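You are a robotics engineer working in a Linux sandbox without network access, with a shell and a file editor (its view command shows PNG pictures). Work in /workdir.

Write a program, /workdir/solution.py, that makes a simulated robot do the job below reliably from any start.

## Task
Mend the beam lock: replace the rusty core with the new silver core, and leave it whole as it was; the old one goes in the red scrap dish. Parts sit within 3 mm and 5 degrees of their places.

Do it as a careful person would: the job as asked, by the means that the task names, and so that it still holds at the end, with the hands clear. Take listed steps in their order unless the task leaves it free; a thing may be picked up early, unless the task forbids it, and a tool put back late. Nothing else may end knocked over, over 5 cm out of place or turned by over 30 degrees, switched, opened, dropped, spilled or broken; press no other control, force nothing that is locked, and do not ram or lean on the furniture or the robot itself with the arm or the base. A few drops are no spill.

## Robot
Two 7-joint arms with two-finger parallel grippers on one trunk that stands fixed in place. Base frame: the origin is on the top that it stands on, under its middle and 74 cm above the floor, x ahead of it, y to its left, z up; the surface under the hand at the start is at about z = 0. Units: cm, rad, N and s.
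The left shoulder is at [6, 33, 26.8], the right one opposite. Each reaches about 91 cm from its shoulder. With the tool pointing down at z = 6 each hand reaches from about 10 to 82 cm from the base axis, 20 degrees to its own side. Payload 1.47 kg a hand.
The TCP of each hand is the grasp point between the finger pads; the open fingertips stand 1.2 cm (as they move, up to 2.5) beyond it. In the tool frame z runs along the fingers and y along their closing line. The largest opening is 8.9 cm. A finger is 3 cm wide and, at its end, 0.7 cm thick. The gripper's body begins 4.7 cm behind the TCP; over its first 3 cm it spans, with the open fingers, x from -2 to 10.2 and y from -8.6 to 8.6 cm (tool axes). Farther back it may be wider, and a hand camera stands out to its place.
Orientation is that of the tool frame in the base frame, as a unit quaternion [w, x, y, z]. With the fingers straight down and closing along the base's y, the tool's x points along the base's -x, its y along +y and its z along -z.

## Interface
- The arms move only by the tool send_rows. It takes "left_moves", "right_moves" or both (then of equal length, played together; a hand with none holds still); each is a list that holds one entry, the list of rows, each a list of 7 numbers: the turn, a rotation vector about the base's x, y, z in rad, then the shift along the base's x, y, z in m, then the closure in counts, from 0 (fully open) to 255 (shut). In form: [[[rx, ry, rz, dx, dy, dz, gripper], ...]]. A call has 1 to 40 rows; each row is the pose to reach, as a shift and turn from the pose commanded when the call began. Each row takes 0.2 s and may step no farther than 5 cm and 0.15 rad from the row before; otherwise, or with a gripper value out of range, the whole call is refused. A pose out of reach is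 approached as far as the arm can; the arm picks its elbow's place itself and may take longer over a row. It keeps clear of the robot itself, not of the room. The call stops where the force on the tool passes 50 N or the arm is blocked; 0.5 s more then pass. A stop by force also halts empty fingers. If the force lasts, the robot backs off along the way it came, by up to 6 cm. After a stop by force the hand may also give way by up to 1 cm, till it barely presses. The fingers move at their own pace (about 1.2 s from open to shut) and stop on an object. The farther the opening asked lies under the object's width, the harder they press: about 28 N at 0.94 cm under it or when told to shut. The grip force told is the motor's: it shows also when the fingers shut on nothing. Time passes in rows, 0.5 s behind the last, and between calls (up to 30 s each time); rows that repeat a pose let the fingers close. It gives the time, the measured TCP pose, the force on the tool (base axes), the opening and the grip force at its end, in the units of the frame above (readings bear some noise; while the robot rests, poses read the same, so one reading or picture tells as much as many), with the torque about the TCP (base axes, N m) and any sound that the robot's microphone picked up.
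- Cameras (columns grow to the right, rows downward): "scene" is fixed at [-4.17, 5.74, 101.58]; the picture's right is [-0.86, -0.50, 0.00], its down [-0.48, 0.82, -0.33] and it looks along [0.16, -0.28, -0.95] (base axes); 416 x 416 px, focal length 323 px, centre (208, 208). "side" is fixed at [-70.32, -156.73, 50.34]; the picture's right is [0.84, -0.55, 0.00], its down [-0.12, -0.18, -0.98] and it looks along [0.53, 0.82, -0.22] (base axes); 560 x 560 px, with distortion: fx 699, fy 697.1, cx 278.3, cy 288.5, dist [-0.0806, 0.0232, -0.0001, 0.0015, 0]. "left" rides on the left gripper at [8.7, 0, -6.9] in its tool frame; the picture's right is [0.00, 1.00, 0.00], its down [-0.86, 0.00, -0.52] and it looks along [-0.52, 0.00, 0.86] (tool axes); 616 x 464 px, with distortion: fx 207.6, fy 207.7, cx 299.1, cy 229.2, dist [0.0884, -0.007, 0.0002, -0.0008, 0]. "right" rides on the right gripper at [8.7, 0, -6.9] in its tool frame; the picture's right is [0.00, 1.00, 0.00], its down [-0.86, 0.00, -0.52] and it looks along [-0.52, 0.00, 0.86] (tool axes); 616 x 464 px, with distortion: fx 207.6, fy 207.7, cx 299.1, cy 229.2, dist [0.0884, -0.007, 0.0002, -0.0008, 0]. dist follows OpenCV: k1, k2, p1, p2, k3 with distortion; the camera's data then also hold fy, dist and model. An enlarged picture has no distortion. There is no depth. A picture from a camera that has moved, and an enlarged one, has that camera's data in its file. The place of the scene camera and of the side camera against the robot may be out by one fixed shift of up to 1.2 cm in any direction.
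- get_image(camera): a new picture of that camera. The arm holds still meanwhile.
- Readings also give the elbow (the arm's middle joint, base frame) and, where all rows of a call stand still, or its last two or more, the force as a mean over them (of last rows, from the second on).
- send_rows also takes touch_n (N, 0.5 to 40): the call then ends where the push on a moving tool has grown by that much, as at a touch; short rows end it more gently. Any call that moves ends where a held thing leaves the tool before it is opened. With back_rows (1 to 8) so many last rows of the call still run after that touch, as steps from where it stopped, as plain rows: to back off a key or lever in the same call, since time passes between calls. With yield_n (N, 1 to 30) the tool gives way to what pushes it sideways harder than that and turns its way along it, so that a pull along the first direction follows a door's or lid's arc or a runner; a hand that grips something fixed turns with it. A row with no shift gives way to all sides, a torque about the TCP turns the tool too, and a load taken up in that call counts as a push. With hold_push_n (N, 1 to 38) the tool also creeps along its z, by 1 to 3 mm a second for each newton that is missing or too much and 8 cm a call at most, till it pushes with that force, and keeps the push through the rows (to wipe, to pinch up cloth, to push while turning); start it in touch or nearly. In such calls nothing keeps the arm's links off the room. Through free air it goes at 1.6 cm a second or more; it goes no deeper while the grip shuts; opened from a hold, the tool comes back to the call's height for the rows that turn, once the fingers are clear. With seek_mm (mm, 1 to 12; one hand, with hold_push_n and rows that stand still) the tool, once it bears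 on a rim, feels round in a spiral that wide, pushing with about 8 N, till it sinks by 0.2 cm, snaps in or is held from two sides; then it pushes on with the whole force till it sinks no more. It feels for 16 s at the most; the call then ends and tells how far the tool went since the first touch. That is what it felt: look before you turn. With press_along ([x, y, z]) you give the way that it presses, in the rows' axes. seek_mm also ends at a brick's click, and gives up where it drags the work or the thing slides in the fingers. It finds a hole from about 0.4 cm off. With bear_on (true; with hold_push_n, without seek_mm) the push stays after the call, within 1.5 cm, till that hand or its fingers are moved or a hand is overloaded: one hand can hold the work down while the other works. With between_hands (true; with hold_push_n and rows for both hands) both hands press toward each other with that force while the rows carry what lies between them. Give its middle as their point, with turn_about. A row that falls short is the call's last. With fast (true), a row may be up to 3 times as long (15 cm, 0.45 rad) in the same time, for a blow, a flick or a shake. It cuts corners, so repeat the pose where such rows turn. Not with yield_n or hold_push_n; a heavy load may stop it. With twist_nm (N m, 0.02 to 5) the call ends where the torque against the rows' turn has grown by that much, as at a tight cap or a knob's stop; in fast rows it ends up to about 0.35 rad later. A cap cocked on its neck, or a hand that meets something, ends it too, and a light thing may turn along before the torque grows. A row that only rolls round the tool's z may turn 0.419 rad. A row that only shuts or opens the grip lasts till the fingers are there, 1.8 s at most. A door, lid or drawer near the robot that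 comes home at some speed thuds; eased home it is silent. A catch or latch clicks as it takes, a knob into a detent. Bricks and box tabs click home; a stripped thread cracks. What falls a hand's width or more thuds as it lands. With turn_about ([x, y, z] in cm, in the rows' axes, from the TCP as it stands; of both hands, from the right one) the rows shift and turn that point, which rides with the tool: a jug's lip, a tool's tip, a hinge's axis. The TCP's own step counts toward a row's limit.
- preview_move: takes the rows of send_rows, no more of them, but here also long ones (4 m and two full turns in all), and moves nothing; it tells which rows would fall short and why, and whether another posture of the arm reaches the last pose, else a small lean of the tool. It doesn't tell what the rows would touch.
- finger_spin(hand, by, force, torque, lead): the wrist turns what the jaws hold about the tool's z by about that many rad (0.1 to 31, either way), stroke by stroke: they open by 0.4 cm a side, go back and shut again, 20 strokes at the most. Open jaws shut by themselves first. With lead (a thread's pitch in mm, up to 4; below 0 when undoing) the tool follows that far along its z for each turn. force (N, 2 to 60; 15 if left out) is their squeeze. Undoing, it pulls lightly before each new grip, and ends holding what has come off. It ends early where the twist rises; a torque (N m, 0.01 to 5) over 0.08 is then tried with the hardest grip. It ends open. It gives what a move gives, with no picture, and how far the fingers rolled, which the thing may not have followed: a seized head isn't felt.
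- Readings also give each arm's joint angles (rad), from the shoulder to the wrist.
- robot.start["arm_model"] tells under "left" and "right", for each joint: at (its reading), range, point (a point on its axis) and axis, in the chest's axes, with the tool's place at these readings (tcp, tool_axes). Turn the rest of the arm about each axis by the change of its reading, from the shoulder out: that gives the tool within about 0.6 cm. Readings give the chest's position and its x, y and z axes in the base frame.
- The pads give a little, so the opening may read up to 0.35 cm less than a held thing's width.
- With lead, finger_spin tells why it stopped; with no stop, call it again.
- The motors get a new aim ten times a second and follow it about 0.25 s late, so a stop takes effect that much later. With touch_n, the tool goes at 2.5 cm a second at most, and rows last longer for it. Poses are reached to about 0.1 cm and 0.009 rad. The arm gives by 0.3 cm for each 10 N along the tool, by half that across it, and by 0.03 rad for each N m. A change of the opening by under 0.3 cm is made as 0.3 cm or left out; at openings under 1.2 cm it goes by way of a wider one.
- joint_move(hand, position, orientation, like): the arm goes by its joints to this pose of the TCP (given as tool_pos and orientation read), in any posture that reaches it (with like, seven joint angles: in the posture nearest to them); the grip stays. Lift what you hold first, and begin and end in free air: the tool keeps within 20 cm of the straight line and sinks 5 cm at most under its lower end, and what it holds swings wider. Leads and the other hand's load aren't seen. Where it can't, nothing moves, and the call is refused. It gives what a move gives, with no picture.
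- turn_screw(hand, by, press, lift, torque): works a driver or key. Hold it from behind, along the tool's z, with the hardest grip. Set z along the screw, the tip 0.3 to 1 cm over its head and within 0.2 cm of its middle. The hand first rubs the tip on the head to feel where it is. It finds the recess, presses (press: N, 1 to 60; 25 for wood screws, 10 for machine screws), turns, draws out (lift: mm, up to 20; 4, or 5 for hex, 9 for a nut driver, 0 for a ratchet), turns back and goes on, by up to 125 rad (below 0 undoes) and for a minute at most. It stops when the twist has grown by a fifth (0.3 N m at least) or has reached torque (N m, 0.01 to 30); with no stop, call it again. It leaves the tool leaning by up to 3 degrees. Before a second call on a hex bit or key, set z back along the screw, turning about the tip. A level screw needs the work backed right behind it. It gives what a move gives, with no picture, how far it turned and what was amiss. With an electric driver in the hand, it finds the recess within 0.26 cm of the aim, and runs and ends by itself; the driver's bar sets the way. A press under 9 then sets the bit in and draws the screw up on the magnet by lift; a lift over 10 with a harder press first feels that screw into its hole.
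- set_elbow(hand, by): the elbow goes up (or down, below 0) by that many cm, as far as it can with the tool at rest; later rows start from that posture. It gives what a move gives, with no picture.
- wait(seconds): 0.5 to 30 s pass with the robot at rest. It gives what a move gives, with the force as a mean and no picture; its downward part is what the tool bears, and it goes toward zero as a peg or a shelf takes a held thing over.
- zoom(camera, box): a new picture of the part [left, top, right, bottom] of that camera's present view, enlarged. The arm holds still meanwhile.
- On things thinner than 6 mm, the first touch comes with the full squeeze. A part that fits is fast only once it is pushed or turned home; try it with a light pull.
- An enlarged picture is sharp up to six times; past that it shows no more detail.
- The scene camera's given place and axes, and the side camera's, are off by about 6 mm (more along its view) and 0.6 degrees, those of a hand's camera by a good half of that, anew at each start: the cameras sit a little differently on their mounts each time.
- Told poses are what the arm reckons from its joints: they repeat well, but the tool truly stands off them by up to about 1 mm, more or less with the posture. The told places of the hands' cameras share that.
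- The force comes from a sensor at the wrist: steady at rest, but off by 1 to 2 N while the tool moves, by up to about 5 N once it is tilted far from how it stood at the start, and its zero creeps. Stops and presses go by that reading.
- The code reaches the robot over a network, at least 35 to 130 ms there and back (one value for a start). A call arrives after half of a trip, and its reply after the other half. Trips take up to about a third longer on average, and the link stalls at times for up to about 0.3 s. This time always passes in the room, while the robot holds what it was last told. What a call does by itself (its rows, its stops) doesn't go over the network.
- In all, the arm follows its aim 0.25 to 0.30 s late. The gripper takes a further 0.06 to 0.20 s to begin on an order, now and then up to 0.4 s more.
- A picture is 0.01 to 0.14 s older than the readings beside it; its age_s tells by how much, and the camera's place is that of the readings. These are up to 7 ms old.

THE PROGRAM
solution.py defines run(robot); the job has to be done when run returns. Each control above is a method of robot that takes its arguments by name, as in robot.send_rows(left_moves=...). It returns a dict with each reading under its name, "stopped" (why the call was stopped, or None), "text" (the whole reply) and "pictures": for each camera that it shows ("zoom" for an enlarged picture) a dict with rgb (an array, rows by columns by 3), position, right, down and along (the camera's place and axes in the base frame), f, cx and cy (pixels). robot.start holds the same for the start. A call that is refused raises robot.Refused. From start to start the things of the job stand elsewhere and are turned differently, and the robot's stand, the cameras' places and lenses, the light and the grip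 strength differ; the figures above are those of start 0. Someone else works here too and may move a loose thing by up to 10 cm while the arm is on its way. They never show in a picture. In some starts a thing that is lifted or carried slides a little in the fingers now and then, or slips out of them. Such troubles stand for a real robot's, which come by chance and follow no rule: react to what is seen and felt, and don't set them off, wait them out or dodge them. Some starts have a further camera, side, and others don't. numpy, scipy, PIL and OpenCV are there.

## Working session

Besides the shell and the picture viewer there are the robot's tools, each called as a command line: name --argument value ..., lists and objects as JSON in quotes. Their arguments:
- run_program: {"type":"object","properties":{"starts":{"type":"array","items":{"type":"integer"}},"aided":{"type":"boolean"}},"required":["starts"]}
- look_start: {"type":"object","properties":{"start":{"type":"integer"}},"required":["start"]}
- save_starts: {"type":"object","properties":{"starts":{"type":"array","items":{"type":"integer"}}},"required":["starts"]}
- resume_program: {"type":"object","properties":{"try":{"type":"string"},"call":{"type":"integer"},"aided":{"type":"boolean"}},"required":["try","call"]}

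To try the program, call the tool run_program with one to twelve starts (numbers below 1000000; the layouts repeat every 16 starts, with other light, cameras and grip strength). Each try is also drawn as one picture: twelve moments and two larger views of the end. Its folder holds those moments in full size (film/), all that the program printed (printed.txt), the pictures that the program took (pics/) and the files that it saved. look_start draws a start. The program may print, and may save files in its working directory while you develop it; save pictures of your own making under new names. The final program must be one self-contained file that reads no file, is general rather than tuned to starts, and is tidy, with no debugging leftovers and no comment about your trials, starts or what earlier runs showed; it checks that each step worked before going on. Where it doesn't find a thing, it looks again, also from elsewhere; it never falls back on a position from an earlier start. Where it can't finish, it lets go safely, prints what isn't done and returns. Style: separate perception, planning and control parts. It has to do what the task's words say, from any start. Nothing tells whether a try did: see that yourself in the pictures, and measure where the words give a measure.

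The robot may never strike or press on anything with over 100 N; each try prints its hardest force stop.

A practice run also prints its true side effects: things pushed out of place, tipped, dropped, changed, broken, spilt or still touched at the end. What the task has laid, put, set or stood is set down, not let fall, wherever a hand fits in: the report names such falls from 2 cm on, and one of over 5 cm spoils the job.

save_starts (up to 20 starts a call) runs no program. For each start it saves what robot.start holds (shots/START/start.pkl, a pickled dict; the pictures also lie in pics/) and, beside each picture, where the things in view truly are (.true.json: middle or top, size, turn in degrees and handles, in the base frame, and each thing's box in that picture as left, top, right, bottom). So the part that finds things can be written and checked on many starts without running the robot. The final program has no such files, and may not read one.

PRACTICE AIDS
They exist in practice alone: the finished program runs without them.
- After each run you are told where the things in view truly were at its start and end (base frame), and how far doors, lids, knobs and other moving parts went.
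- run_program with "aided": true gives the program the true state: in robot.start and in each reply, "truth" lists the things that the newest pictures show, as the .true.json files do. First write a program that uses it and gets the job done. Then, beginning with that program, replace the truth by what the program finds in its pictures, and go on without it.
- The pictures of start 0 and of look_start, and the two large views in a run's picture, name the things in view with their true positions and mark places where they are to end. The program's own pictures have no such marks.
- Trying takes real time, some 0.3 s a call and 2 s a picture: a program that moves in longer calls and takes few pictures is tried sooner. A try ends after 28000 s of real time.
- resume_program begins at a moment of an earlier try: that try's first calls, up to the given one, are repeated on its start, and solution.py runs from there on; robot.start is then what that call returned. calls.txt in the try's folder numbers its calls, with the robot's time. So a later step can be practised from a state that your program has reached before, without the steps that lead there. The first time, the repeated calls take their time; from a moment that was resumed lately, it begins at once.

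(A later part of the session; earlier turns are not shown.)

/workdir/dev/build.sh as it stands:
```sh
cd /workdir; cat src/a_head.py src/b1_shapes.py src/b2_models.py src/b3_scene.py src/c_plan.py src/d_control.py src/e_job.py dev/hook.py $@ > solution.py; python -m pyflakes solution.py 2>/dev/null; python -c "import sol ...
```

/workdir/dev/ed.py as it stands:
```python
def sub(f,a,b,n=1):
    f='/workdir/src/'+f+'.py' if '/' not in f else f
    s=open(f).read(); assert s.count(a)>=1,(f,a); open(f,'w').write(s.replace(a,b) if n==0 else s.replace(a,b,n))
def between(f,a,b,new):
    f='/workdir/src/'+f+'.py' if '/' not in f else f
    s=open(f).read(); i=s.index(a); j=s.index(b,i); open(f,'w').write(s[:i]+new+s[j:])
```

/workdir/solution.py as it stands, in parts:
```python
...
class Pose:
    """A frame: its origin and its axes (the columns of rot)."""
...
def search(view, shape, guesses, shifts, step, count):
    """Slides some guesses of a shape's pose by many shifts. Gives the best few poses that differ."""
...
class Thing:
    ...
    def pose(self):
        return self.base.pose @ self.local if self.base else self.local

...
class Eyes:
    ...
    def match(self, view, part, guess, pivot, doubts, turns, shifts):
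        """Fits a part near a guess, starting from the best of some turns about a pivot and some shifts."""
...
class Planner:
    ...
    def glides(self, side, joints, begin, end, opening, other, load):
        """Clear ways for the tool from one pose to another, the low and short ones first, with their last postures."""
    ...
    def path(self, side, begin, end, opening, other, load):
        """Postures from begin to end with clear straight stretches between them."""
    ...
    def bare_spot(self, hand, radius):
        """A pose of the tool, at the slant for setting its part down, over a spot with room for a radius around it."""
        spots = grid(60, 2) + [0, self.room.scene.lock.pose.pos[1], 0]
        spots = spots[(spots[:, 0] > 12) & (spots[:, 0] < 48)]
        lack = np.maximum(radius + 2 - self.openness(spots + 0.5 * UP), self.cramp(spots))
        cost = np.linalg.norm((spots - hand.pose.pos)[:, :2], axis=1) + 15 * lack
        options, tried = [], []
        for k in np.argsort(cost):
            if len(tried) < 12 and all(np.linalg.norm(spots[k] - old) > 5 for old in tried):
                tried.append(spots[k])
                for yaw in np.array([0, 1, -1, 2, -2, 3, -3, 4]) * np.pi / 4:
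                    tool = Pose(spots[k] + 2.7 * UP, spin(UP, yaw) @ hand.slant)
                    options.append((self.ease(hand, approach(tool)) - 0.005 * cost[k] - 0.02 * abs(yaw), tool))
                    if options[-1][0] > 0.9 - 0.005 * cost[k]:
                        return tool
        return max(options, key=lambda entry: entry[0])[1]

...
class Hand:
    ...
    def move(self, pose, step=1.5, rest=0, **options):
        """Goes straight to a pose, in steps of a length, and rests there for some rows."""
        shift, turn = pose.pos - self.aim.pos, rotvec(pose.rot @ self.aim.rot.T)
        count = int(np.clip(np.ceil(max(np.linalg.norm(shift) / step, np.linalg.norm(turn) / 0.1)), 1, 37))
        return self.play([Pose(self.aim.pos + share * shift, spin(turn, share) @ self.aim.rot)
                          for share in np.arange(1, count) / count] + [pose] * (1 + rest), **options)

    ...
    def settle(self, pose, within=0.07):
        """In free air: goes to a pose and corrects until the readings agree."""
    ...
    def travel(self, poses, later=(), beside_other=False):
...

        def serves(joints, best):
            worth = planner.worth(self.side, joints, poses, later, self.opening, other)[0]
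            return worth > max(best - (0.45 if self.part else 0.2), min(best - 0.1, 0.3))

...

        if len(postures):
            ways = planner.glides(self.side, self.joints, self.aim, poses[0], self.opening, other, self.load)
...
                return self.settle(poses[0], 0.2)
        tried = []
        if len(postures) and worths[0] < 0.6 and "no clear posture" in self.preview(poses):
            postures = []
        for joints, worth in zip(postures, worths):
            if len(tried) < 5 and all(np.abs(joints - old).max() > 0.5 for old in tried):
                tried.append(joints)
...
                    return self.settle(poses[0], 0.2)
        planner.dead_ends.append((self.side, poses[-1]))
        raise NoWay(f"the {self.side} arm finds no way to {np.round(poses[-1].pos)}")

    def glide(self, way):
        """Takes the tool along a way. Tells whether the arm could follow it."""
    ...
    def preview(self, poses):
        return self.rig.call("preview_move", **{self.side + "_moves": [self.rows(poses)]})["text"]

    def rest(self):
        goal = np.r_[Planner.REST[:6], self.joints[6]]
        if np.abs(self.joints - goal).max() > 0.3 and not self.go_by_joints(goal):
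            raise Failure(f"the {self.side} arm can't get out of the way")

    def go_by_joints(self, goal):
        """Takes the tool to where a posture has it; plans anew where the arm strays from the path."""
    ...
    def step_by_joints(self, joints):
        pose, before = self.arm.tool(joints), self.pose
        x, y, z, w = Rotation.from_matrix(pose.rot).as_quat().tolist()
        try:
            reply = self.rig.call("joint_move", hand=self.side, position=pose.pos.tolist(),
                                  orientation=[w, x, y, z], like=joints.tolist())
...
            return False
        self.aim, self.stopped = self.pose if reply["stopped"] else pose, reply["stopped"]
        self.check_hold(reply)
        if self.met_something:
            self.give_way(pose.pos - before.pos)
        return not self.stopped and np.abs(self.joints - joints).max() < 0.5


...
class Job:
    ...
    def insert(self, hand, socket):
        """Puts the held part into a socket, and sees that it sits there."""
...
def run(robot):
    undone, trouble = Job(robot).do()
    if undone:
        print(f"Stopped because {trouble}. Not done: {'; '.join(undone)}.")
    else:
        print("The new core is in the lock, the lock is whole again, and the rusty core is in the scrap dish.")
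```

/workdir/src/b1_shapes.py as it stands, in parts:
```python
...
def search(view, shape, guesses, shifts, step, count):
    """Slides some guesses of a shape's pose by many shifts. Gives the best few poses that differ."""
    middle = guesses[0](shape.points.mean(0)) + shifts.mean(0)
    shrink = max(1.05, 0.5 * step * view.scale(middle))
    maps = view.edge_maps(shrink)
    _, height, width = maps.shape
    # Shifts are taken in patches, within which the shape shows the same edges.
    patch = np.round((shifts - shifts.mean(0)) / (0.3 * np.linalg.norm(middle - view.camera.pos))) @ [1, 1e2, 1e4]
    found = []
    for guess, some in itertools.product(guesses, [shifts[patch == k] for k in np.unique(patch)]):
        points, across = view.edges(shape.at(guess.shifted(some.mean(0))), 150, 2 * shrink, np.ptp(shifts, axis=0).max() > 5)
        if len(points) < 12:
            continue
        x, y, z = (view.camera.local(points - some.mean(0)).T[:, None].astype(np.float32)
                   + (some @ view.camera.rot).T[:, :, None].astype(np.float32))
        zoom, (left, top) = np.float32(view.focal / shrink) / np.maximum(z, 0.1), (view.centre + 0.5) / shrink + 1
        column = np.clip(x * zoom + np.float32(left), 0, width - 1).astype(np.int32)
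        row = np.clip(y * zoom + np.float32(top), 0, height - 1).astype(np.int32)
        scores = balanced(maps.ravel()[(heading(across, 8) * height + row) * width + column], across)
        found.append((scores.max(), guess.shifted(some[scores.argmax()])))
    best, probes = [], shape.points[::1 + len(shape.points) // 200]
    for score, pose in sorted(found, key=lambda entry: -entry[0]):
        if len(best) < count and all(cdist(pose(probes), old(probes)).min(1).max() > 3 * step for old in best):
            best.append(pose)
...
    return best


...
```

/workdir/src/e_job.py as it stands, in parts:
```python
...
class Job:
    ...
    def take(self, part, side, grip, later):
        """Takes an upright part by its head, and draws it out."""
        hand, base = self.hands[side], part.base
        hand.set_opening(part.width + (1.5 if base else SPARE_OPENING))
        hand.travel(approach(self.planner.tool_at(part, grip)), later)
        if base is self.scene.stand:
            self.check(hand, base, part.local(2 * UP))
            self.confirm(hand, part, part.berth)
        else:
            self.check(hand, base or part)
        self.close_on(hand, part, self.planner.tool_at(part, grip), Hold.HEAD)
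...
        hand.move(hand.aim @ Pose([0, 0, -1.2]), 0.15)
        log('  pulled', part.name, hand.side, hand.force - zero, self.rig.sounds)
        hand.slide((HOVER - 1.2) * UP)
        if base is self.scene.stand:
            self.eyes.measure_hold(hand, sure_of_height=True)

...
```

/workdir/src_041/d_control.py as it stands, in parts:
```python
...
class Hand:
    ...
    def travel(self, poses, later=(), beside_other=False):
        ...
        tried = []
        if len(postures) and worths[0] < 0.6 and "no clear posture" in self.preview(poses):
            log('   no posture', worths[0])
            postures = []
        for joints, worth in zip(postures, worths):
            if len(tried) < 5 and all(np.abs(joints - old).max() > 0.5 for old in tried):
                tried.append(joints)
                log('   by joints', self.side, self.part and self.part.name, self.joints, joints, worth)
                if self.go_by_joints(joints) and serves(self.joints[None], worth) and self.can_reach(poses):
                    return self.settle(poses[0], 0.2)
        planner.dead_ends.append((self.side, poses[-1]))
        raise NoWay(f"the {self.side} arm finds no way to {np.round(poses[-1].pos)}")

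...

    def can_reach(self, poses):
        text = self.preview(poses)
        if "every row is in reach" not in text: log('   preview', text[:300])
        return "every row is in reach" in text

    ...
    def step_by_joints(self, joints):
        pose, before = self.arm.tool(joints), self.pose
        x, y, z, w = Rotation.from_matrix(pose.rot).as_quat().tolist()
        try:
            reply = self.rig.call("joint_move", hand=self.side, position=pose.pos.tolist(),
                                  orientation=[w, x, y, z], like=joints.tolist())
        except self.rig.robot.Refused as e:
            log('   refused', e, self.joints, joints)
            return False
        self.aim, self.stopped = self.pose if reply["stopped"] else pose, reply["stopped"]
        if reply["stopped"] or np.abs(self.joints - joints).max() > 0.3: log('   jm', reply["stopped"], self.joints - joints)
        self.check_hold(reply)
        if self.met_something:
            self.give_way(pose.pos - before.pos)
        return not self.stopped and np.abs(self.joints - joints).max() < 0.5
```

```bash
cd /workdir; cat src/e_job.py
```

```text
# =============================================================================
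# The job
# =============================================================================

class Job:
    MOST_MISHAPS = 14
    SURVEY_HEIGHT = 37.0
    SURVEY_PLACES = [(25, -12), (25, 12), (25, -42), (25, 42), (30, -27), (30, 27), (30, 0)]

    # Where to try for a hole, along the tool's x and y; along x the camera is less sure of the part's place.
    POKES = 0.14 * np.array([[0, 0], [1, 0], [-1, 0], [0, 1], [0, -1], [2, 0], [-2, 0], [1, 1], [-1, -1],
                             [1, -1], [-1, 1], [3, 0], [-3, 0], [0, 2], [0, -2]])
    LEANS = (0.09, -0.09, 0.18, -0.18)

    def __init__(self, robot):
        self.scene = Scene()
        self.room = Room(self.scene)
        self.planner = Planner(robot.start, self.room)
        self.eyes = Eyes(robot, self.scene)
        self.rig = Rig(robot, self.planner)
        self.hands = self.rig.hands
        self.mishaps = 0        # in the present step

    def steps(self):
        scene = self.scene
        return [("find the lock, the stand, the dish and the new core", self.survey),
                ("take the key out", lambda: self.park(scene.key)),
                ("take the ring pin out", lambda: self.park(scene.pin)),
                ("take the plate off", lambda: self.park(scene.plate)),
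                ("put the rusty core in the scrap dish", self.scrap),
                ("fit the new core", lambda: self.fit(scene.new_core)),
                ("fit the plate", lambda: self.fit(scene.plate)),
                ("fit the ring pin", lambda: self.fit(scene.pin)),
                ("fit the key", lambda: self.fit(scene.key)),
                ("take the hands away", self.withdraw)]

    def do(self):
        """Does the steps in their order. Gives the names of those that aren't done, and why."""
        steps = self.steps()
        for k, (name, step) in enumerate(steps):
            log(name)
            try:
                self.attempt(step)
            except (Failure, self.rig.robot.Refused) as trouble:
                self.give_up()
                return [name for name, _ in steps[k:]], trouble
        return [], None

    def give_up(self):
        """Sets down what the hands hold and takes them away, as far as that can be done."""
        for step in [functools.partial(self.let_go, hand) for hand in self.hands.values()] + [self.withdraw]:
            with contextlib.suppress(Failure, self.rig.robot.Refused):
                self.attempt(step)

    def attempt(self, step):
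        """Does a step. After a mishap it begins anew, from where things then are."""
        self.planner.dead_ends.clear()
        self.planner.misses.clear()
        for self.mishaps in itertools.count():
            try:
                return step()
            except Failure as trouble:
                log('  TROUBLE', trouble)
                if self.mishaps == self.MOST_MISHAPS:
                    raise

    # ---- looking

    def survey(self):
        scene = self.scene
        for hand in self.hands.values():
            self.room.widen(hand.arm.balls(hand.joints, hand.opening)[0], 5)
            if hand.pose.pos[2] < self.SURVEY_HEIGHT:
                hand.slide((self.SURVEY_HEIGHT - hand.pose.pos[2]) * UP, 3)
        fixtures = [scene.lock, scene.leaflet, scene.stand, scene.dish]
        for place in self.SURVEY_PLACES:
            x, y = place + self.planner.random.normal(0, 3, 2) * bool(self.mishaps)
            missing = [thing for thing in fixtures if thing.pose is None]
            hand = self.hands["left" if place[1] > 0 else "right"]
            if hand.side not in self.eyes.mounts or (missing and y + 15 < self.room.high[1]):
                hand.travel([Pose([x, y, self.SURVEY_HEIGHT], DOWN)])
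                if hand.side not in self.eyes.mounts:
                    self.calibrate(hand)
                for thing in missing:
                    if self.eyes.discover(hand, thing, np.array([x, y, 0]), 28) and thing is scene.lock:
                        self.room.widen(thing.pose.pos, 60)
        for thing in fixtures:
            if thing.pose is None:
                raise Failure(f"the {thing.name} isn't seen")
        self.find(scene.new_core, scene.stand.pose.pos)

    def calibrate(self, hand):
        """Shows a camera its own fingers, against another background if the first won't do."""
        level = hand.aim
        for lean in (0, 0.35):
            hand.move(level.turned(Y, lean))
            sights = []
            for opening in (7.5, 4.5, 1.5):
                hand.set_opening(opening)
                sights += self.eyes.finger_sights(hand)
            hand.set_opening(7.5)
            hand.move(level)
            if self.eyes.calibrate(hand.side, sights):
                return
        raise Failure(f"the {hand.side} camera doesn't make out its fingers")

    def look_down(self, point, height):
        """Takes a camera over a point; one on a hand that holds something is used as it is. Gives that hand."""
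        for left in (2, 1, 0):
            hand, tool = self.planner.lookout(point, height, [hand for hand in self.hands.values() if hand.part]
                                              or self.hands.values())
            if not hand.part:
                hand.set_opening(7.5)
            with contextlib.suppress(NoWay if left else ()):
                hand.travel([tool])
                return hand

    def find(self, thing, near):
        """Looks for a thing around a point, then all over the table."""
        middle = self.scene.lock.pose.pos[1]
        elsewhere = sorted((np.array([x, middle + aside, 0]) for x in (22, 42) for aside in (0, -24, 24, -46, 46)),
                           key=lambda point: np.linalg.norm(point - near))
        for k, point in enumerate([near, near] + elsewhere):
            aside = self.planner.random.normal(0, 4, 3) if k else 0     # so that no search repeats an earlier one
            if self.sight(self.look_down(point + aside, 35 if k else 26), thing, point, 17 if k else 12):
                return
        raise Failure(f"the {thing.name} isn't seen")

    def sight(self, hand, thing, point, radius):
        """Looks for a thing within a radius of a point, and from near at what may be it. Tells whether it is there."""
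        if not isinstance(thing, Part):
            return self.eyes.discover(hand, thing, point * [1, 1, 0], radius)
        suspects = self.eyes.suspects(hand, thing, point * [1, 1, 0], radius)
        if suspects and suspects[0][1] > Eyes.CERTAIN and self.scene.lies_free(thing, suspects[0][0]):
            thing.put(suspects[0][0])
            return True
        for _ in range(2):
            if not suspects or suspects[0][1] < Eyes.LIKELY:
                break
            spot = suspects[0][0](thing.spot)
            here = [pose for pose, _ in suspects if np.linalg.norm((pose(thing.spot) - spot)[:2]) < 3]
            if self.examine(thing, here[:3]):
                return True
            suspects = [entry for entry in suspects if entry[0] not in here]
        return False

    def examine(self, part, guesses):
        """Looks from two sides at a place where a part may lie. Tells whether it does."""
        middle = guesses[0]([0, 0, part.length / 2])
        hand = self.look_down(middle, max(middle[2] + 13, 17))
        views = [self.eyes.view(hand, middle, 1.5 * part.size, [part])]
        hand.travel([max((hand.aim.turned(UP, turn) for turn in (-1.5, 1.5)), key=lambda tool: self.planner.ease(hand, [tool]))])
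        views.append(self.eyes.view(hand, middle, 1.5 * part.size, [part]))
        return self.eyes.resolve(hand, views, part, guesses)

    def recover(self, part):
        """Finds a part that has gone missing: in a socket near where it last was, or lying about."""
        for socket in filter(None, (part.home, part.berth)):
            seat = socket.base.pose @ socket.seats[0]
            if np.linalg.norm((seat.pos - part.trace)[:2]) < 3:
                hand = self.look_down(seat.pos, 19)
                self.eyes.locate(hand, socket.base)
                if (self.eyes.measure_seat(hand, part, socket, socket.seats[0], Eyes.SURE)
                        or self.examine(part, [seat.shifted(socket.depth / 2 * UP)])):
                    return
        self.find(part, part.trace)

    def check(self, hand, thing, at=None):
        """Measures a thing from near. If it isn't there, finds it and has the step begin anew."""
        if not self.eyes.locate(hand, thing, at):
            if isinstance(thing, Part):
                thing.lose()
            else:
                self.find(thing, thing.pose.pos)
            raise Failure(f"the {thing.name} is not where it was")

    # ---- the steps

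    def park(self, part):
        """Takes a part off the lock and puts it in its hole in the stand, or on the table."""
        if part.pose is None:
            self.recover(part)
        if part.base is self.scene.stand or (part.base is None and part.pose.pos[2] < 2):
            return
        seats = [part.berth.base.pose @ seat for seat in part.berth.seats] if part.berth else []
        seats = [seat for seat in seats if self.planner.reaches(part, seat)]
        hand = self.fetch(part, seats, False)
        if seats and hand.hold is Hold.HEAD:
            self.insert(hand, part.berth)
        else:
            self.lay_aside(hand)

    def scrap(self):
        part, dish = self.scene.old_core, self.scene.dish

        def in_dish():
            return np.all(np.abs(dish.pose.local(part.pose(part.spot))) < [6.3, 4.8, 3.5])

        if part.pose is None:
            self.recover(part)
        if part.base is None and in_dish() and not (part.fallen and self.mishaps < self.MOST_MISHAPS / 2):
            return
        places = [Pose([x, y, 0.4], spin(UP, yaw)) for x, y in ((0, 0), (-2, -1), (2, 1), (2, -1), (-2, 1))
                  for yaw in np.arange(4) * np.pi / 2]
        hand = self.fetch(part, [dish.pose @ place for place in places[:4]], False)
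        tools = [Pose(place.pos + 5 * UP, place.rot @ hand.slant) for place in places]
        tool = tools[self.carry(hand, [dish.pose @ tool for tool in tools], 8)]
        self.check(hand, dish)
        self.set_down(hand, dish.pose @ tool, 0.4)
        self.check(self.look_down(dish.pose.pos, 19), dish)
        if not in_dish():
            raise Failure(f"the {part.name} lies beside the dish")

    def fit(self, part):
        socket = part.home
        hand = self.fetch(part, [socket.base.pose @ seat for seat in socket.seats], True)
        self.insert(hand, socket)

    def withdraw(self):
        for hand in self.hands.values():
            hand.rest()

    def let_go(self, hand):
        if hand.part:
            self.lay_aside(hand)

    # ---- taking

    def fetch(self, part, targets, by_its_head):
        """Gets a part into a hand; where it can't be taken as it is needed, lays it elsewhere first. Gives that hand."""
        for _ in range(12):
            if part.pose is None:
                self.recover(part)
            elif part.base in self.hands.values():
                if part.base.hold is Hold.HEAD or not by_its_head:
                    return part.base
                if part.base.hold is Hold.END:
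                    self.hand_over(part)
                else:
                    self.lay_aside(part.base)
            elif grip := part.upright and self.planner.top_grip(part, targets):
                self.take(part, *grip)
            elif part.base:
                raise Failure(f"no hand reaches the {part.name}")
            else:
                self.pick_up(part, by_its_head)
        raise Failure(f"the {part.name} can't be taken as it is needed")

    def take(self, part, side, grip, later):
        """Takes an upright part by its head, and draws it out."""
        hand, base = self.hands[side], part.base
        hand.set_opening(part.width + (1.5 if base else SPARE_OPENING))
        hand.travel(approach(self.planner.tool_at(part, grip)), later)
        if base is self.scene.stand:
            self.check(hand, base, part.local(2 * UP))
            self.confirm(hand, part, part.berth)
        else:
            self.check(hand, base or part)
        self.close_on(hand, part, self.planner.tool_at(part, grip), Hold.HEAD)
        self.rig.sounds = ""
        zero = hand.force
        hand.move(hand.aim @ Pose([0, 0, -1.2]), 0.15)
        log('  pulled', part.name, hand.side, hand.force - zero, self.rig.sounds)
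        hand.slide((HOVER - 1.2) * UP)
        if base is self.scene.stand:
            self.eyes.measure_hold(hand, sure_of_height=True)

    def pick_up(self, part, to_hand_over):
        """Takes a part that lies about, or shoves it out of a spot that is too tight for that."""
        plan = self.planner.loose_grip(part, to_hand_over)
        if plan.rank < -0.9:
            plan = max(plan, self.planner.shove(part), key=lambda plan: plan.rank)
        if not plan.side:
            raise Failure(f"no hand gets at the {part.name}")
        hand, before = self.hands[plan.side], part.pose
        hand.set_opening(max(plan.opening, 2.2))
        hand.travel(plan.poses)
        self.check(hand, part)
        distance, angle = before.gap(part.pose)
        if distance > 0.8 or angle > 0.25:      # then the plan is made anew
            return
        moved = Pose(part.middle, spin(UP, rotvec(part.pose.rot @ before.rot.T)[2])) @ Pose(-before([0, 0, part.length / 2]))
        tools = [moved @ pose for pose in plan.poses[1:]]
        log('  pick', plan.side, round(plan.rank, 2), (tools[0].pos - part.middle)[:2], 'skew', tools[0].rot[:, 1] @ part.pose.rot[:, 2], 'lean', tools[0].rot[2, 2], plan.opening, plan.hold)
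        hand.set_opening(plan.opening)
        if plan.hold:
            self.close_on(hand, part, tools[0], plan.hold)
            hand.slide(HOVER * UP)
        else:
            self.shove(hand, part, *tools)

    def shove(self, hand, part, begin, end):
        self.planner.misses.append(begin)
        hand.settle(begin.shifted(3 * UP))
        if hand.move(begin, 0.25, touch_n=5):
            hand.move(end, 0.3, touch_n=6)
        log('   shoved', hand.pose.pos - begin.pos, hand.pose.pos - end.pos)
        hand.move(hand.pose.shifted(HOVER * UP))
        part.lose()

    def close_on(self, hand, part, tool, hold):
        opening = hand.opening
        if hold is Hold.BODY:
            least, most = part.thinnest - 0.1, opening - 0.3
        else:
            width = part.stem_width(tool.rot[:, 1]) if hold is Hold.END else part.width
            least, most = 0.86 * width - 0.06, 1.14 * width + 0.06
        hand.settle(tool @ Pose([0, 0, -3]))
        thin = hold is not Hold.HEAD and part.width < 1      # then the fingertips feel for the ground
        hand.move(tool.shifted(-0.35 * thin * UP), 0.3, touch_n=5)
        log('   closing', hand.pose.pos - tool.pos, hand.stopped)
        if hand.stopped and hand.pose.pos[2] < tool.pos[2] + 0.3:
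            hand.move(hand.pose.shifted(0.04 * UP))
        if hand.stopped or not hand.grasp(part, hold, least, most):
            hand.set_opening(opening)
            hand.move(tool @ Pose([0, 0, -HOVER]))
            self.planner.misses.append(tool)
            if not part.base:
                self.check(hand, part)
            raise Failure(f"the fingers missed the {part.name}")
        log('   width', hand.opening)

    def hand_over(self, part):
        """The hand that holds a part by its end holds it out, and the other takes it by its head."""
        giver = part.base
        taker, opening = giver.other, part.width + 1.3
        giver.travel([self.planner.offer(giver)])
        taker.set_opening(opening)
        tool = self.planner.head_grip(part, giver.pose)
        taker.travel([tool @ Pose([0, 0, -5]), tool], beside_other=True)
        if not self.eyes.measure_offer(taker, part):
            raise Failure(f"the {part.name} isn't seen in the {giver.side} hand")
        tool = self.planner.head_grip(part, giver.pose, tool)
        taker.settle(tool @ Pose([0, 0, -2.5]))
        if not (taker.move(tool, 0.3, touch_n=6) and taker.grasp(part, Hold.HEAD, part.width - 0.15, part.width + 0.15)):
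            taker.set_opening(opening)
            taker.move(tool @ Pose([0, 0, -5]))
            raise Failure(f"the {taker.side} hand missed the {part.name}")
        log('  both', giver.force, taker.force)
        giver.release(giver.width + 1.5)
        giver.move(giver.aim @ Pose([0, 0, -7]))
        taker.move(taker.aim @ Pose([0, 0, -2]))
        self.eyes.measure_hold(taker, sure_of_height=True)

    # ---- putting

    def carry(self, hand, tools, height):
        """Takes the held part to a height over one of some poses, the first ones rather than the last. Gives its index.

        If the arm gets to none, the part is laid aside, where the other hand can take it."""
        for _ in range(3):
            best = np.argmax([self.planner.ease(hand, approach(tool)) - 0.1 * np.linalg.norm(tool.pos - tools[0].pos)
                              for tool in tools])
            with contextlib.suppress(NoWay):
                hand.travel(approach(tools[best], height))
                return best
        part = hand.part
        self.lay_aside(hand)
        raise Failure(f"the {hand.side} arm can't take the {part.name} to its place")

    def lay_aside(self, hand):
        """Sets the held part down on a bare spot of the table."""
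        part = hand.part
        tool = self.planner.bare_spot(hand, part.size)
        hand.travel(approach(tool, 9))
        patch = plumb(tool, (tool @ part.local)([0, 0, part.length / 2])).shifted(-tool.pos[2] * UP)
        if not self.eyes.is_bare(hand, patch, [0.8 * part.size, 3.2]):
            self.room.fixed.append(box(patch.pos, [2, 2, 2]))
            raise Failure("the spot on the table is taken")
        self.set_down(hand, tool, 0)

    def set_down(self, hand, tool, ground):
        """Lowers the held part at a pose of the tool until it touches the ground, lets go and sees where it lies."""
        part = hand.part
        tips = [[x, 0, fingertip(hand.opening)] for x in (-1.3, 1.3)]
        lowest = tool(np.vstack([part.local(part.shape.points), tips]))[:, 2].min()
        tool = tool.shifted((ground - lowest) * UP)
        if hand.move(tool.shifted(1.8 * UP), 0.5, touch_n=5):
            hand.move(tool.shifted(-1.0 * UP), 0.1, touch_n=4)
        log('  set down', part.name, hand.pose.pos - tool.pos)
        if hand.pose.pos[2] > tool.pos[2] + 1.6:
            hand.move(tool.shifted(HOVER * UP))
            raise Failure(f"something is in the way of the {part.name}")
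        hand.move(hand.pose.shifted(0.03 * UP))
        hand.release(hand.width + 1.2)
        hand.slide((HOVER + 3) * UP)
        hand.set_opening(7.5)
        part.lose()
        if not self.sight(hand, part, part.trace, 5):
            raise Failure(f"the {part.name} isn't seen where it was set down")

    def insert(self, hand, socket):
        """Puts the held part into a socket, and sees that it sits there."""
        part, base = hand.part, socket.base
        seat = socket.seats[self.carry(hand, [base.pose @ seat @ part.local.inverse() for seat in socket.seats],
                                       socket.depth + 4.5)]
        self.check(hand, base, seat(socket.depth * UP))
        if not self.eyes.measure_hold(hand, sure_of_height=False):
            self.eyes.measure_hold(hand, sure_of_height=True)
        zero, self.rig.sounds = hand.force, ""
        floor = self.enter(hand, base.pose @ seat, socket.depth).pos[2] - 0.7
        snaps = socket is part.home
        if snaps:
            hand.press(18, zero, floor)
        if part.round and not self.rig.snapped:
            self.find_keyway(hand, zero, floor)
        hand.release(part.width + 1.3)
        part.put(seat, base)
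        hand.aim = hand.pose
        hand.slide(3.4 * UP)
        if snaps and not self.rig.snapped:
            self.press_home(hand, part)
        hand.move(plumb(hand.aim, hand.aim.pos).shifted(3 * UP))
        hand.set_opening(part.width + 2)
        self.check(hand, base, seat(socket.depth * UP))
        self.confirm(hand, part, socket)
        if snaps:
            distance, angle = seat.gap(part.local)
            log('  seated', distance, angle, self.rig.sounds)
            if not self.rig.snapped or distance > 0.4 or angle > 0.15:
                raise Failure(f"the {part.name} isn't home")
            part.put(seat, base)

    def confirm(self, hand, part, socket):
        seat = min(socket.seats, key=lambda seat: seat.gap(part.local)[1])
        if not self.eyes.measure_seat(hand, part, socket, seat, Eyes.LIKELY):
            part.lose()
            raise Failure(f"the {part.name} isn't in the {socket.base.name}")

    def enter(self, hand, seat, depth):
        """Lowers the held part into a hole. Gives the tool's pose at the seat.

        Where the part meets the rim, it is tried around there; where it jams part way, at other leans."""
        part, pokes, gauged, jammed = hand.part, [(aside, 0) for aside in self.POKES], False, False
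        while pokes:
            aside, lean = pokes.pop(0)
            tool = seat @ Pose(part.local.pos, spin(Y, lean) @ part.local.rot).inverse() @ Pose([*aside, 0])
            hand.settle(tool.shifted((depth + (0.5 if gauged else 1.0)) * UP), 0.05)
            touched = hand.feel_down(tool.pos[2] - 0.8)
            short = hand.pose.pos[2] - tool.pos[2]
            log('  insert', part.name, len(pokes), aside, lean, short, self.rig.sounds)
            if touched and short < depth / 2:
                return tool
            hand.slide((depth + 0.8 - min(short, depth)) * UP, 0.3)
            if not touched:
                break
            if not jammed and short < depth - 0.5:
                pokes, jammed = [(aside, lean) for lean in self.LEANS] + pokes, True
            elif not gauged and short > depth - 0.2:    # the rim tells how far the part sticks out of the fingers
                part.local = part.local.shifted(min(short - depth, 1) * UP)
                hand.slide(3 * UP)
                self.eyes.measure_hold(hand, sure_of_height=True)
                pokes, gauged, jammed = [(aside, 0) for aside in self.POKES], True, False
        hand.slide(4 * UP)
        hand.hold = Hold.BODY       # it is to be set down and taken anew
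        raise Failure(f"the {part.name} doesn't find its hole")

    def find_keyway(self, hand, zero, floor):
        """Turns a core to and fro under a light push until its lugs catch in their slots, then pushes again."""
        first, axis = hand.pose.shifted(-0.15 * UP), Pose(hand.part.pose.pos)
        for angles in (np.arange(0, 0.2, 0.02), np.arange(0.18, -0.2, -0.02), np.arange(-0.18, 0.01, 0.02)):
            if not hand.play([nudged(first, axis, [0, 0, 0, 0, 0, angle]) for angle in angles], twist_nm=0.1):
                hand.move(nudged(hand.aim, axis, [0, 0, 0, 0, 0, 2 * (angles[0] - angles[1])]))
                break
        log('   twisted', rotvec(hand.pose.rot @ first.rot.T), hand.pose.pos - first.pos)
        hand.press(18, zero, floor)

    def press_home(self, hand, part):
        """Presses on top of a part with the fingertips; on the plate, to either side of the core."""
        opening = 1.6 if part is self.scene.plate else 0
        top = part.pose((part.length + fingertip(opening)) * UP)
        top = plumb(Pose(top, hand.aim.rot), top)
        hand.set_opening(opening)
        hand.settle(top.shifted(1.5 * UP))
        zero = hand.force
        if hand.feel_down(top.pos[2] - 0.6):
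            hand.press(38, zero, top.pos[2] - 0.6)
        hand.move(top.shifted(3 * UP))


def run(robot):
    undone, trouble = Job(robot).do()
    if undone:
        print(f"Stopped because {trouble}. Not done: {'; '.join(undone)}.")
    else:
        print("The new core is in the lock, the lock is whole again, and the rusty core is in the scrap dish.")
```

```bash
cd /workdir; cat dev/hook.py dev/drop2.py dev/force.py dev/ed.py dev/lg.sh dev/lv.py
```

```text
import pickle,time
np.set_printoptions(precision=2,suppress=True,linewidth=160)
OUT=open('log.txt','w');REPL=open('replies.txt','w')
def log(*a): print(*[round(float(x),2) if isinstance(x,(float,np.floating)) else x for x in a],file=OUT,flush=True)
LOG=[];TRUTH={};CALLS=[0]
NAMES={'beam lock':'carrier beam','stand':'core stand','scrap dish':'red scrap dish','leaflet':'beam lock leaflet','key':'blue key','ring pin':'ring pin','plate':'retaining plate','rusty core':'rusty core','new core':'new silver core'}
def pp(p): return None if p is None else (p.pos,p.rot)
def note(tag,hand,thing,view,pose,support):
    t=TRUTH.get(NAMES[thing.name]); e=''
    if t and pose is not None:
        c=pose([0,0,thing.length/2]) if isinstance(thing,Part) else pose([0,9.65,0]) if thing.name=='leaflet' else pose.pos
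        e=f"err {(c-t['centre'])[:3 if isinstance(thing,Part) else 2]} yaw {(np.degrees(pose.yaw)-t['yaw']+180)%360-180:.1f} tilt {np.degrees(np.arccos(min(1,pose.rot[2,2]))):.1f}/{t['tilt']}"
    log(f'   [{view.index}]',tag,hand.side[0],thing.name,support,e)
    LOG[view.index]['notes'].append(dict(tag=tag,name=thing.name,pose=pp(pose),support=support,fitted=[p.name for p in JOB[0].scene.things if p.base is thing is JOB[0].scene.lock]))
_view=Eyes.view
def view(s,hand,point,radius,subjects=()):
    v=_view(s,hand,point,radius,subjects); v.index=len(LOG); known=s.scene.known()
    LOG.append(dict(side=hand.side,png=cv2.imencode('.png',v.rgb)[1],f=v.focal,centre=v.centre,camera=pp(v.camera),point=np.array(point),radius=radius,subjects=[t.name for t in subjects],
      scene={t.name:(pp(t.local),t.base and (getattr(t.base,'name',None) or t.base.side)) for t in known},hands={h.side:(pp(h.pose),h.opening,h.joints) for h in (hand,hand.other)},truth=dict(TRUTH),notes=[],call=CALLS[0]))
    return v
Eyes.view=view
JOB=[]
_init=Job.__init__
def init(s,robot): _init(s,robot); JOB.append(s)
Job.__init__=init
class Spy:
    def __init__(s,r): s._r=r; s.start=r.start; s.Refused=r.Refused
    def __getattr__(s,n):
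        def f(**k):
            CALLS[0]+=1
            o=getattr(s._r,n)(**k)
            REPL.write(f"{CALLS[0]} {n} t={o.get('t')} "+' '.join(f"{q}={o[q]}" for q in o if q not in('text','pictures','truth','t') and not q.startswith('chest') and 'elbow' not in q and o[q] is not None and (not q.startswith(('left_','right_')) or any(q.split('_')[0] in str(z) for z in list(k)+[k.get('hand')])))+'\n')
            if o.get('stopped') and 'touch' not in str(o['stopped']): log('   STOP',CALLS[0],n,o['stopped'])
            for t in o.get('truth') or []: TRUTH[t['name']]=t
            return o
        return f
def finish():
    pickle.dump(LOG,open('log.pkl','wb')); OUT.close(); REPL.close()
    print(''.join(l for l in open('log.txt') if 'TROUBLE' in l)[:600],'cpu',round(time.process_time()))
_run=run
def run(robot):
    try: _run(Spy(robot))
    finally: finish()

# lets parts slip on purpose during the real job
class Slip(Spy):
    def __init__(s,r):
        Spy.__init__(s,r); s.rng=np.random.default_rng(int(r.start['pictures']['scene']['rgb'].sum())); s.plan={}; s.n=0
    def send_rows(s,**k):
        go=Spy.__getattr__(s,'send_rows')
        side='left' if 'left_moves' in k else 'right'; h=JOB[0].hands[side]; rows=k[side+'_moves'][0]
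        if h.part and h.part.base is h and len(k)==1 and len(rows)>2 and rows[-1][6]==255 and np.linalg.norm(rows[-1][3:6])>0.04:
            n=h.part.name
            if n not in s.plan: s.plan[n]=s.rng.integers(0,4 if 'core' not in n else 2) if n in WHICH and s.rng.random()<WHICH[n] else -1
            s.plan[n]-=1
            if s.plan[n]==-1:
                j=s.rng.integers(1,len(rows)); go(**{side+'_moves':[rows[:j+1]]})
                c=255*(1-(h.width+0.8)/8.88)
                go(**{side+'_moves':[[[0,0,0,0,0,0,c]]*4]}); o=go(**{side+'_moves':[[[0,0,0,0,0,0,255]]*3]})
                log('DROP',n,o[side+'_tool_pos']); o['stopped']='left the tool'; return o
        return go(**k)
Spy0=Spy
def run(robot):
    try: _run(Slip(robot))
    finally:
        pickle.dump(LOG,open('log.pkl','wb')); OUT.close(); REPL.close()
        print(''.join(l for l in open('log.txt') if 'TROUBLE' in l)[:600],'cpu',round(time.process_time()))
WHICH={'key':.6,'ring pin':.8,'plate':.5,'rusty core':.4,'new core':.5}

# forces rare branches
_mh=Eyes.measure_hold
def mh(s,hand,sure_of_height):
    ok=_mh(s,hand,sure_of_height); p=hand.part
    if p.name in('ring pin','key') and JOB[0].scene.new_core.base is JOB[0].scene.lock and not sure_of_height and p.name not in DONE:
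        DONE.add(p.name); a=np.random.default_rng(CALLS[0]).choice([-0.13,0.13]); log('LEAN',a); p.local=Pose(p.local.pos,spin(Y,a)@p.local.rot)
    return ok
Eyes.measure_hold=mh; DONE=set()
_lg=Planner.loose_grip
def lg(s,part,ho):
    if 'shove' not in DONE:
        DONE.add('shove'); c=s.cramp; s.cramp=lambda p:np.clip(p[...,0]*0.2,0,99); h=s.shove(part); del s.cramp
        if h.side: h.rank=0; return h
    return _lg(s,part,ho)
Planner.loose_grip=lg
def sub(f,a,b,n=1):
    f='/workdir/src/'+f+'.py' if '/' not in f else f
    s=open(f).read(); assert s.count(a)>=1,(f,a); open(f,'w').write(s.replace(a,b) if n==0 else s.replace(a,b,n))
def between(f,a,b,new):
    f='/workdir/src/'+f+'.py' if '/' not in f else f
    s=open(f).read(); i=s.index(a); j=s.index(b,i); open(f,'w').write(s[:i]+new+s[j:])
# lg.sh start [pattern to drop]
d=$(ls -d /workdir/runs/*_start$1 | tail -1); grep -v "${2:-XXXX}" $d/log.txt | cut -c1-170
import sys,time,pickle,glob; sys.path.insert(0,'/workdir/dev')
for f in('a_head','b1_shapes','b2_models','b3_scene','c_plan'): exec(open(f'/workdir/src/{f}.py').read())
np.set_printoptions(precision=2,suppress=True,linewidth=170)
def log(*a):
    if "slot" in a[0]: print(round(a[1],2),end=" ")
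def note(*a): pass
NAMES={'beam lock':'carrier beam','stand':'core stand','scrap dish':'red scrap dish','leaflet':'beam lock leaflet','key':'blue key','ring pin':'ring pin','plate':'retaining plate','rusty core':'rusty core','new core':'new silver core'}
def load(start,run=None):
    d=sorted(glob.glob(f'/workdir/runs/{"*" if run is None else "%03d"%run}_start{start}'))[-1]
    return pickle.load(open(d+'/log.pkl','rb'))
class H:
    def __init__(s,side,pose,opening,joints): s.side,s.pose,s.opening,s.joints,s.part=side,Pose(*pose),opening,joints,None
def state(r):
    """scene and hand as they were"""
    sc=Scene(); hands={k:H(k,*v) for k,v in r['hands'].items()}
    for h in hands.values(): h.other=hands[other_side(h.side)]
    by={t.name:t for t in sc.things}; by.update(hands)
    for t in sc.things:
        if t.name in r['scene']:
            p,b=r['scene'][t.name]; t.put(Pose(*p),by.get(b))
            if b in hands: hands[b].part=t
    return sc,hands[r['side']],by
def picture(r): return {'rgb':cv2.imdecode(r['png'],1),'f':r['f'],'cx':r['centre'][0],'cy':r['centre'][1]}
class Replay(Eyes):
    """Eyes that see only logged pictures (crops of them for closer views)."""
    def __init__(s,L,i):
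        s.r=L[i]; s.scene,s.hand,s.by=state(s.r); s.cam=Pose(*s.r['camera']); s.mounts={s.hand.side:s.hand.pose.inverse()@s.cam}
        s.pool=[r for r in L if r['side']==s.r['side'] and Pose(*r['camera']).gap(s.cam)[0]<0.03 and Pose(*r['camera']).gap(s.cam)[1]<0.003]; s.seen=[]
    def picture(s,hand,point,radius):
        seen=s.cam.local(point); want=min(308*seen[2]/radius,1246); best=None
        for r in s.pool:
            px=seen[:2]/seen[2]*r['f']+r['centre']; m=min(px.min(),*([616,464]-px))/r['f']*seen[2]
            k=(min(m/radius,0.4),-abs(np.log(r['f']/want)))
            if best is None or k>best[0]: best=(k,r,px)
        _,r,px=best; p=picture(r); z=want/r['f']
        if z>1.25:
            o=np.clip(px*z-[308,232],0,np.array([616,464])*(z-1))
            p=dict(rgb=cv2.warpAffine(p['rgb'],np.array([[z,0,-o[0]],[0,z,-o[1]]]),(616,464),flags=cv2.INTER_CUBIC),f=want,cx=p['cx']*z-o[0],cy=p['cy']*z-o[1])
        return p,hand.pose
def view(r):
    e=Replay([r],0); e.picture=lambda *a:(picture(r),e.hand.pose)
    return e.view(e.hand,r['point'],r['radius'],[e.by[n] for n in r['subjects']])
def lev(r,name,z=0):
    t=r['truth'][NAMES[name]]; return Pose.level(*t['centre'][:2],z,np.radians(t['yaw']))
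def draw(v,shape,im=None,col=(255,0,0),n=3000):
    im=v.rgb.copy() if im is None else im
    for x in v.project(v.edges(shape,n,2)[0]): im[int(round(x[1])),int(round(x[0]))]=col
    return im
def shape_of(n):
    sc=Scene(); t=next(t for t in sc.things if t.name==n['name'])
    return sum((p.shape.at(p.seat) for p in sc.things if p.name in n['fitted']),t.shape)
def crop(v,point,half,im=None):
    im=v.rgb if im is None else im; c=v.project(point); z=232/(half*v.scale(point))
    return cv2.warpAffine(im,np.array([[z,0,308-z*c[0]],[0,z,232-z*c[1]]]),(616,464),flags=cv2.INTER_CUBIC)
def sheet(items,cols=3,w=616,out='/workdir/dev/m.png'):
    ims=[]
    for t,im in items:
        im=cv2.resize(im,(w,int(w*464/616)),interpolation=cv2.INTER_AREA if w<im.shape[1] else cv2.INTER_CUBIC).copy(); cv2.putText(im,t,(4,14),0,0.5,(255,255,0),1); ims.append(im)
    while len(ims)%cols: ims.append(np.zeros_like(ims[0]))
    cv2.imwrite(out,np.vstack([np.hstack(ims[i:i+cols]) for i in range(0,len(ims),cols)])[...,::-1])
def pic(L,i,over=True):
    r=L[i]; v=view(r); ns=[n for n in r['notes'] if n['pose'] is not None]
    if not(ns and over): return str(i),v.rgb
    n=max(ns,key=lambda n:n['support'])
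    return f"{i} {n['tag']} {n['name']} {n['support']:.2f}",draw(v,shape_of(n).at(Pose(*n['pose'])))
if __name__=='__main__':
    items=[]
    for a in sys.argv[1:]:
        if a.endswith(':'): s=a[:-1]; L=load(s)
        else: t,im=pic(L,int(a.rstrip('n')),not a.endswith('n')); items.append((s+':'+t,im))
    sheet(items,min(3,len(items)) if len(items)!=4 else 2,616 if len(items)<5 else 520)
```

```bash
cd /workdir; cp -r src src_041; cat > /tmp/e1.py <<'EOF'
import sys; sys.path.insert(0,'/workdir/dev')
from ed import *
sub('b1_shapes',"            pose.score = score\n","            pose.score = score  # dev\n")
between('d_control',"        def serves(joints, best):","        tried = []",'''        def serves(joints, best):
            worth = planner.worth(self.side, joints, poses, later, self.opening, other)[0]
            return worth > max(best - (0.45 if self.part else 0.2), min(best - 0.1, 0.3))

        def arrived(best):
            return serves(self.joints[None], best) and "every row is in reach" in self.preview(poses)

        if len(postures):
            ways = planner.glides(self.side, self.joints, self.aim, poses[0], self.opening, other, self.load)
            way = next((way for way, joints in itertools.islice(ways, 3) if serves(joints, worths[0])), None)
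            if way and self.glide(way) and arrived(worths[0]):
                return self.settle(poses[0], 0.2)
            if way: log('   glide no good', self.side, len(way))
''')
sub('d_control',"if self.go_by_joints(joints) and serves(self.joints[None], worth) and self.can_reach(poses):","if self.go_by_joints(joints) and arrived(worth):")
between('d_control',"    def can_reach(self, poses):","    def rest(self):","")
sub('d_control',"""        except self.rig.robot.Refused as e:
            log('   refused', e, self.joints, joints)
""","""        except self.rig.robot.Refused:
            log('   refused', self.joints, joints)
""")
sub('e_job',"""        self.rig.sounds = ""
        zero = hand.force
        hand.move(hand.aim @ Pose([0, 0, -1.2]), 0.15)""","""        self.rig.sounds, zero = "", hand.force  # dev
        hand.move(hand.aim @ Pose([0, 0, -1.2]), 0.15)""")
EOF
python /tmp/e1.py
cat > dev/final.py <<'EOF'
import re,subprocess
out=[]
for f in 'a_head b1_shapes b2_models b3_scene c_plan d_control e_job'.split():
    for l in open(f'/workdir/src/{f}.py'):
        if re.match(r'^\s*((if|for) .*: )?(log|note)\(',l) or l.rstrip().endswith('# dev'): continue
        out.append(l)
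s=''.join(out)
assert not re.search(r'(?<![.\w])(log|note)\(',s)
open('/workdir/solution.py','w').write(s)
subprocess.run('cd /workdir; python -m pyflakes solution.py; python -c "import solution"; wc solution.py; awk "length>125" solution.py | wc -l',shell=True)
EOF
python dev/final.py
```

```text
  2201  13811 114381 solution.py
9
python3.13: No module named pyflakes
```

run_program --starts '[300,301,302]'

```text
start 300: the program ran to its end; ended at 825 s after 587 calls; force stops 0; side effects: none; picture: runs/042_start300/film.png
truly, at the start (base frame, cm): carrier beam middle [21.7, -24.9, 4.2], turned -80.0 degrees; new silver core middle [26.1, 8.6, 0.9], turned -84.0 degrees; retaining plate middle [21.7, -24.9, 8.1], turned -80.0 degrees; ring pin middle [24.5, -24.4, 8.5], turned -80.0 degrees; blue key middle [21.7, -24.9, 8.8], turned -80.0 degrees; scrap dish top [14.9, -55.3, 0.4], turned -66.0 degrees; beam lock leaflet middle [44.9, -29.6, 13.3], turned -98.0 degrees; core stand middle [17.0, 5.9, 1.2], turned -105.0 degrees; red scrap dish middle [14.9, -55.3, 1.5], turned -66.0 degrees
truly, at the end (base frame, cm): carrier beam middle [21.7, -24.9, 4.2], turned -80.0 degrees; new silver core middle [21.7, -24.9, 6.9], turned 101.0 degrees; retaining plate middle [21.7, -24.9, 8.1], turned -80.0 degrees; ring pin middle [24.5, -24.4, 8.5], turned -80.0 degrees; blue key middle [21.7, -24.8, 8.8], turned -80.0 degrees; rusty core middle [17.1, 5.3, 2.5], turned 175.0 degrees; scrap dish top [14.9, -55.3, 0.4], turned -66.0 degrees; beam lock leaflet middle [44.9, -29.6, 13.3], turned -98.0 degrees
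The new core is in the lock, the lock is whole again, and the rusty core is in the scrap dish.

start 301: the program ran to its end; ended at 960 s after 668 calls; force stops 0; side effects: none; picture: runs/042_start301/film.png
truly, at the start (base frame, cm): carrier beam middle [20.1, 17.5, 4.2], turned -96.0 degrees; new silver core middle [21.8, 56.3, 0.9], turned 111.0 degrees; retaining plate middle [20.1, 17.5, 8.1], turned -96.0 degrees; ring pin middle [22.9, 17.2, 8.5], turned -96.0 degrees; blue key middle [20.1, 17.5, 8.8], turned -96.0 degrees; scrap dish top [20.2, -13.5, 0.4], turned -63.0 degrees; beam lock leaflet middle [43.3, 11.1, 13.3], turned -102.0 degrees; core stand middle [17.6, 48.9, 1.2], turned -100.0 degrees; red scrap dish middle [20.2, -13.5, 1.5], turned -63.0 degrees
truly, at the end (base frame, cm): carrier beam middle [20.1, 17.5, 4.2], turned -96.0 degrees; new silver core middle [20.1, 17.5, 6.9], turned -96.0 degrees; retaining plate middle [20.1, 17.5, 8.1], turned -96.0 degrees; ring pin middle [22.9, 17.2, 8.5], turned -98.0 degrees; blue key middle [20.1, 17.5, 8.8], turned -96.0 degrees; rusty core middle [20.2, -13.4, 2.0], turned 22.0 degrees; scrap dish top [20.2, -13.5, 0.4], turned -63.0 degrees; beam lock leaflet middle [43.3, 11.1, 13.3], turned -102.0 degrees; green t-shirt middle [31.3, -44.7, 4.1], its own corners (two of the hem, then the upper outer ends) [[44.4, -44.8, 0.3], [29.7, -47.1, 0.2], [41.0, -34.2, 0.1], [39.8, -51.4, 0.1]], the middle of its top edge [18.3, -42.1, 0.8], 13% lying open
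The new core is in the lock, the lock is whole again, and the rusty core is in the scrap dish.

start 302: the program ran to its end; ended at 676 s after 516 calls; force stops 0; side effects: none; picture: runs/042_start302/film.png
truly, at the start (base frame, cm): carrier beam middle [15.6, -3.8, 4.2], turned -88.0 degrees; new silver core middle [21.1, 35.0, 0.8], turned -98.0 degrees; retaining plate middle [15.6, -3.8, 8.1], turned -88.0 degrees; ring pin middle [18.4, -3.7, 8.5], turned -88.0 degrees; blue key middle [15.6, -3.8, 8.8], turned -88.0 degrees; rusty core middle [15.6, -3.8, 6.9], turned -88.0 degrees; scrap dish top [20.8, -34.8, 0.4], turned -97.0 degrees; beam lock leaflet middle [39.9, 0.4, 13.3], turned -81.0 degrees; red scrap dish middle [20.8, -34.8, 1.5], turned -97.0 degrees; core stand middle [18.5, 26.5, 1.2], turned -90.0 degrees
truly, at the end (base frame, cm): carrier beam middle [15.6, -3.7, 4.2], turned -88.0 degrees; new silver core middle [15.6, -3.7, 6.9], turned -88.0 degrees; retaining plate middle [15.6, -3.7, 8.1], turned -88.0 degrees; ring pin middle [18.4, -3.6, 8.5], turned -86.0 degrees; blue key middle [15.6, -3.7, 8.8], turned -88.0 degrees; rusty core middle [22.2, -33.0, 2.0], turned -5.0 degrees; scrap dish top [20.8, -34.8, 0.4], turned -97.0 degrees
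The new core is in the lock, the lock is whole again, and the rusty core is in the scrap dish.
```

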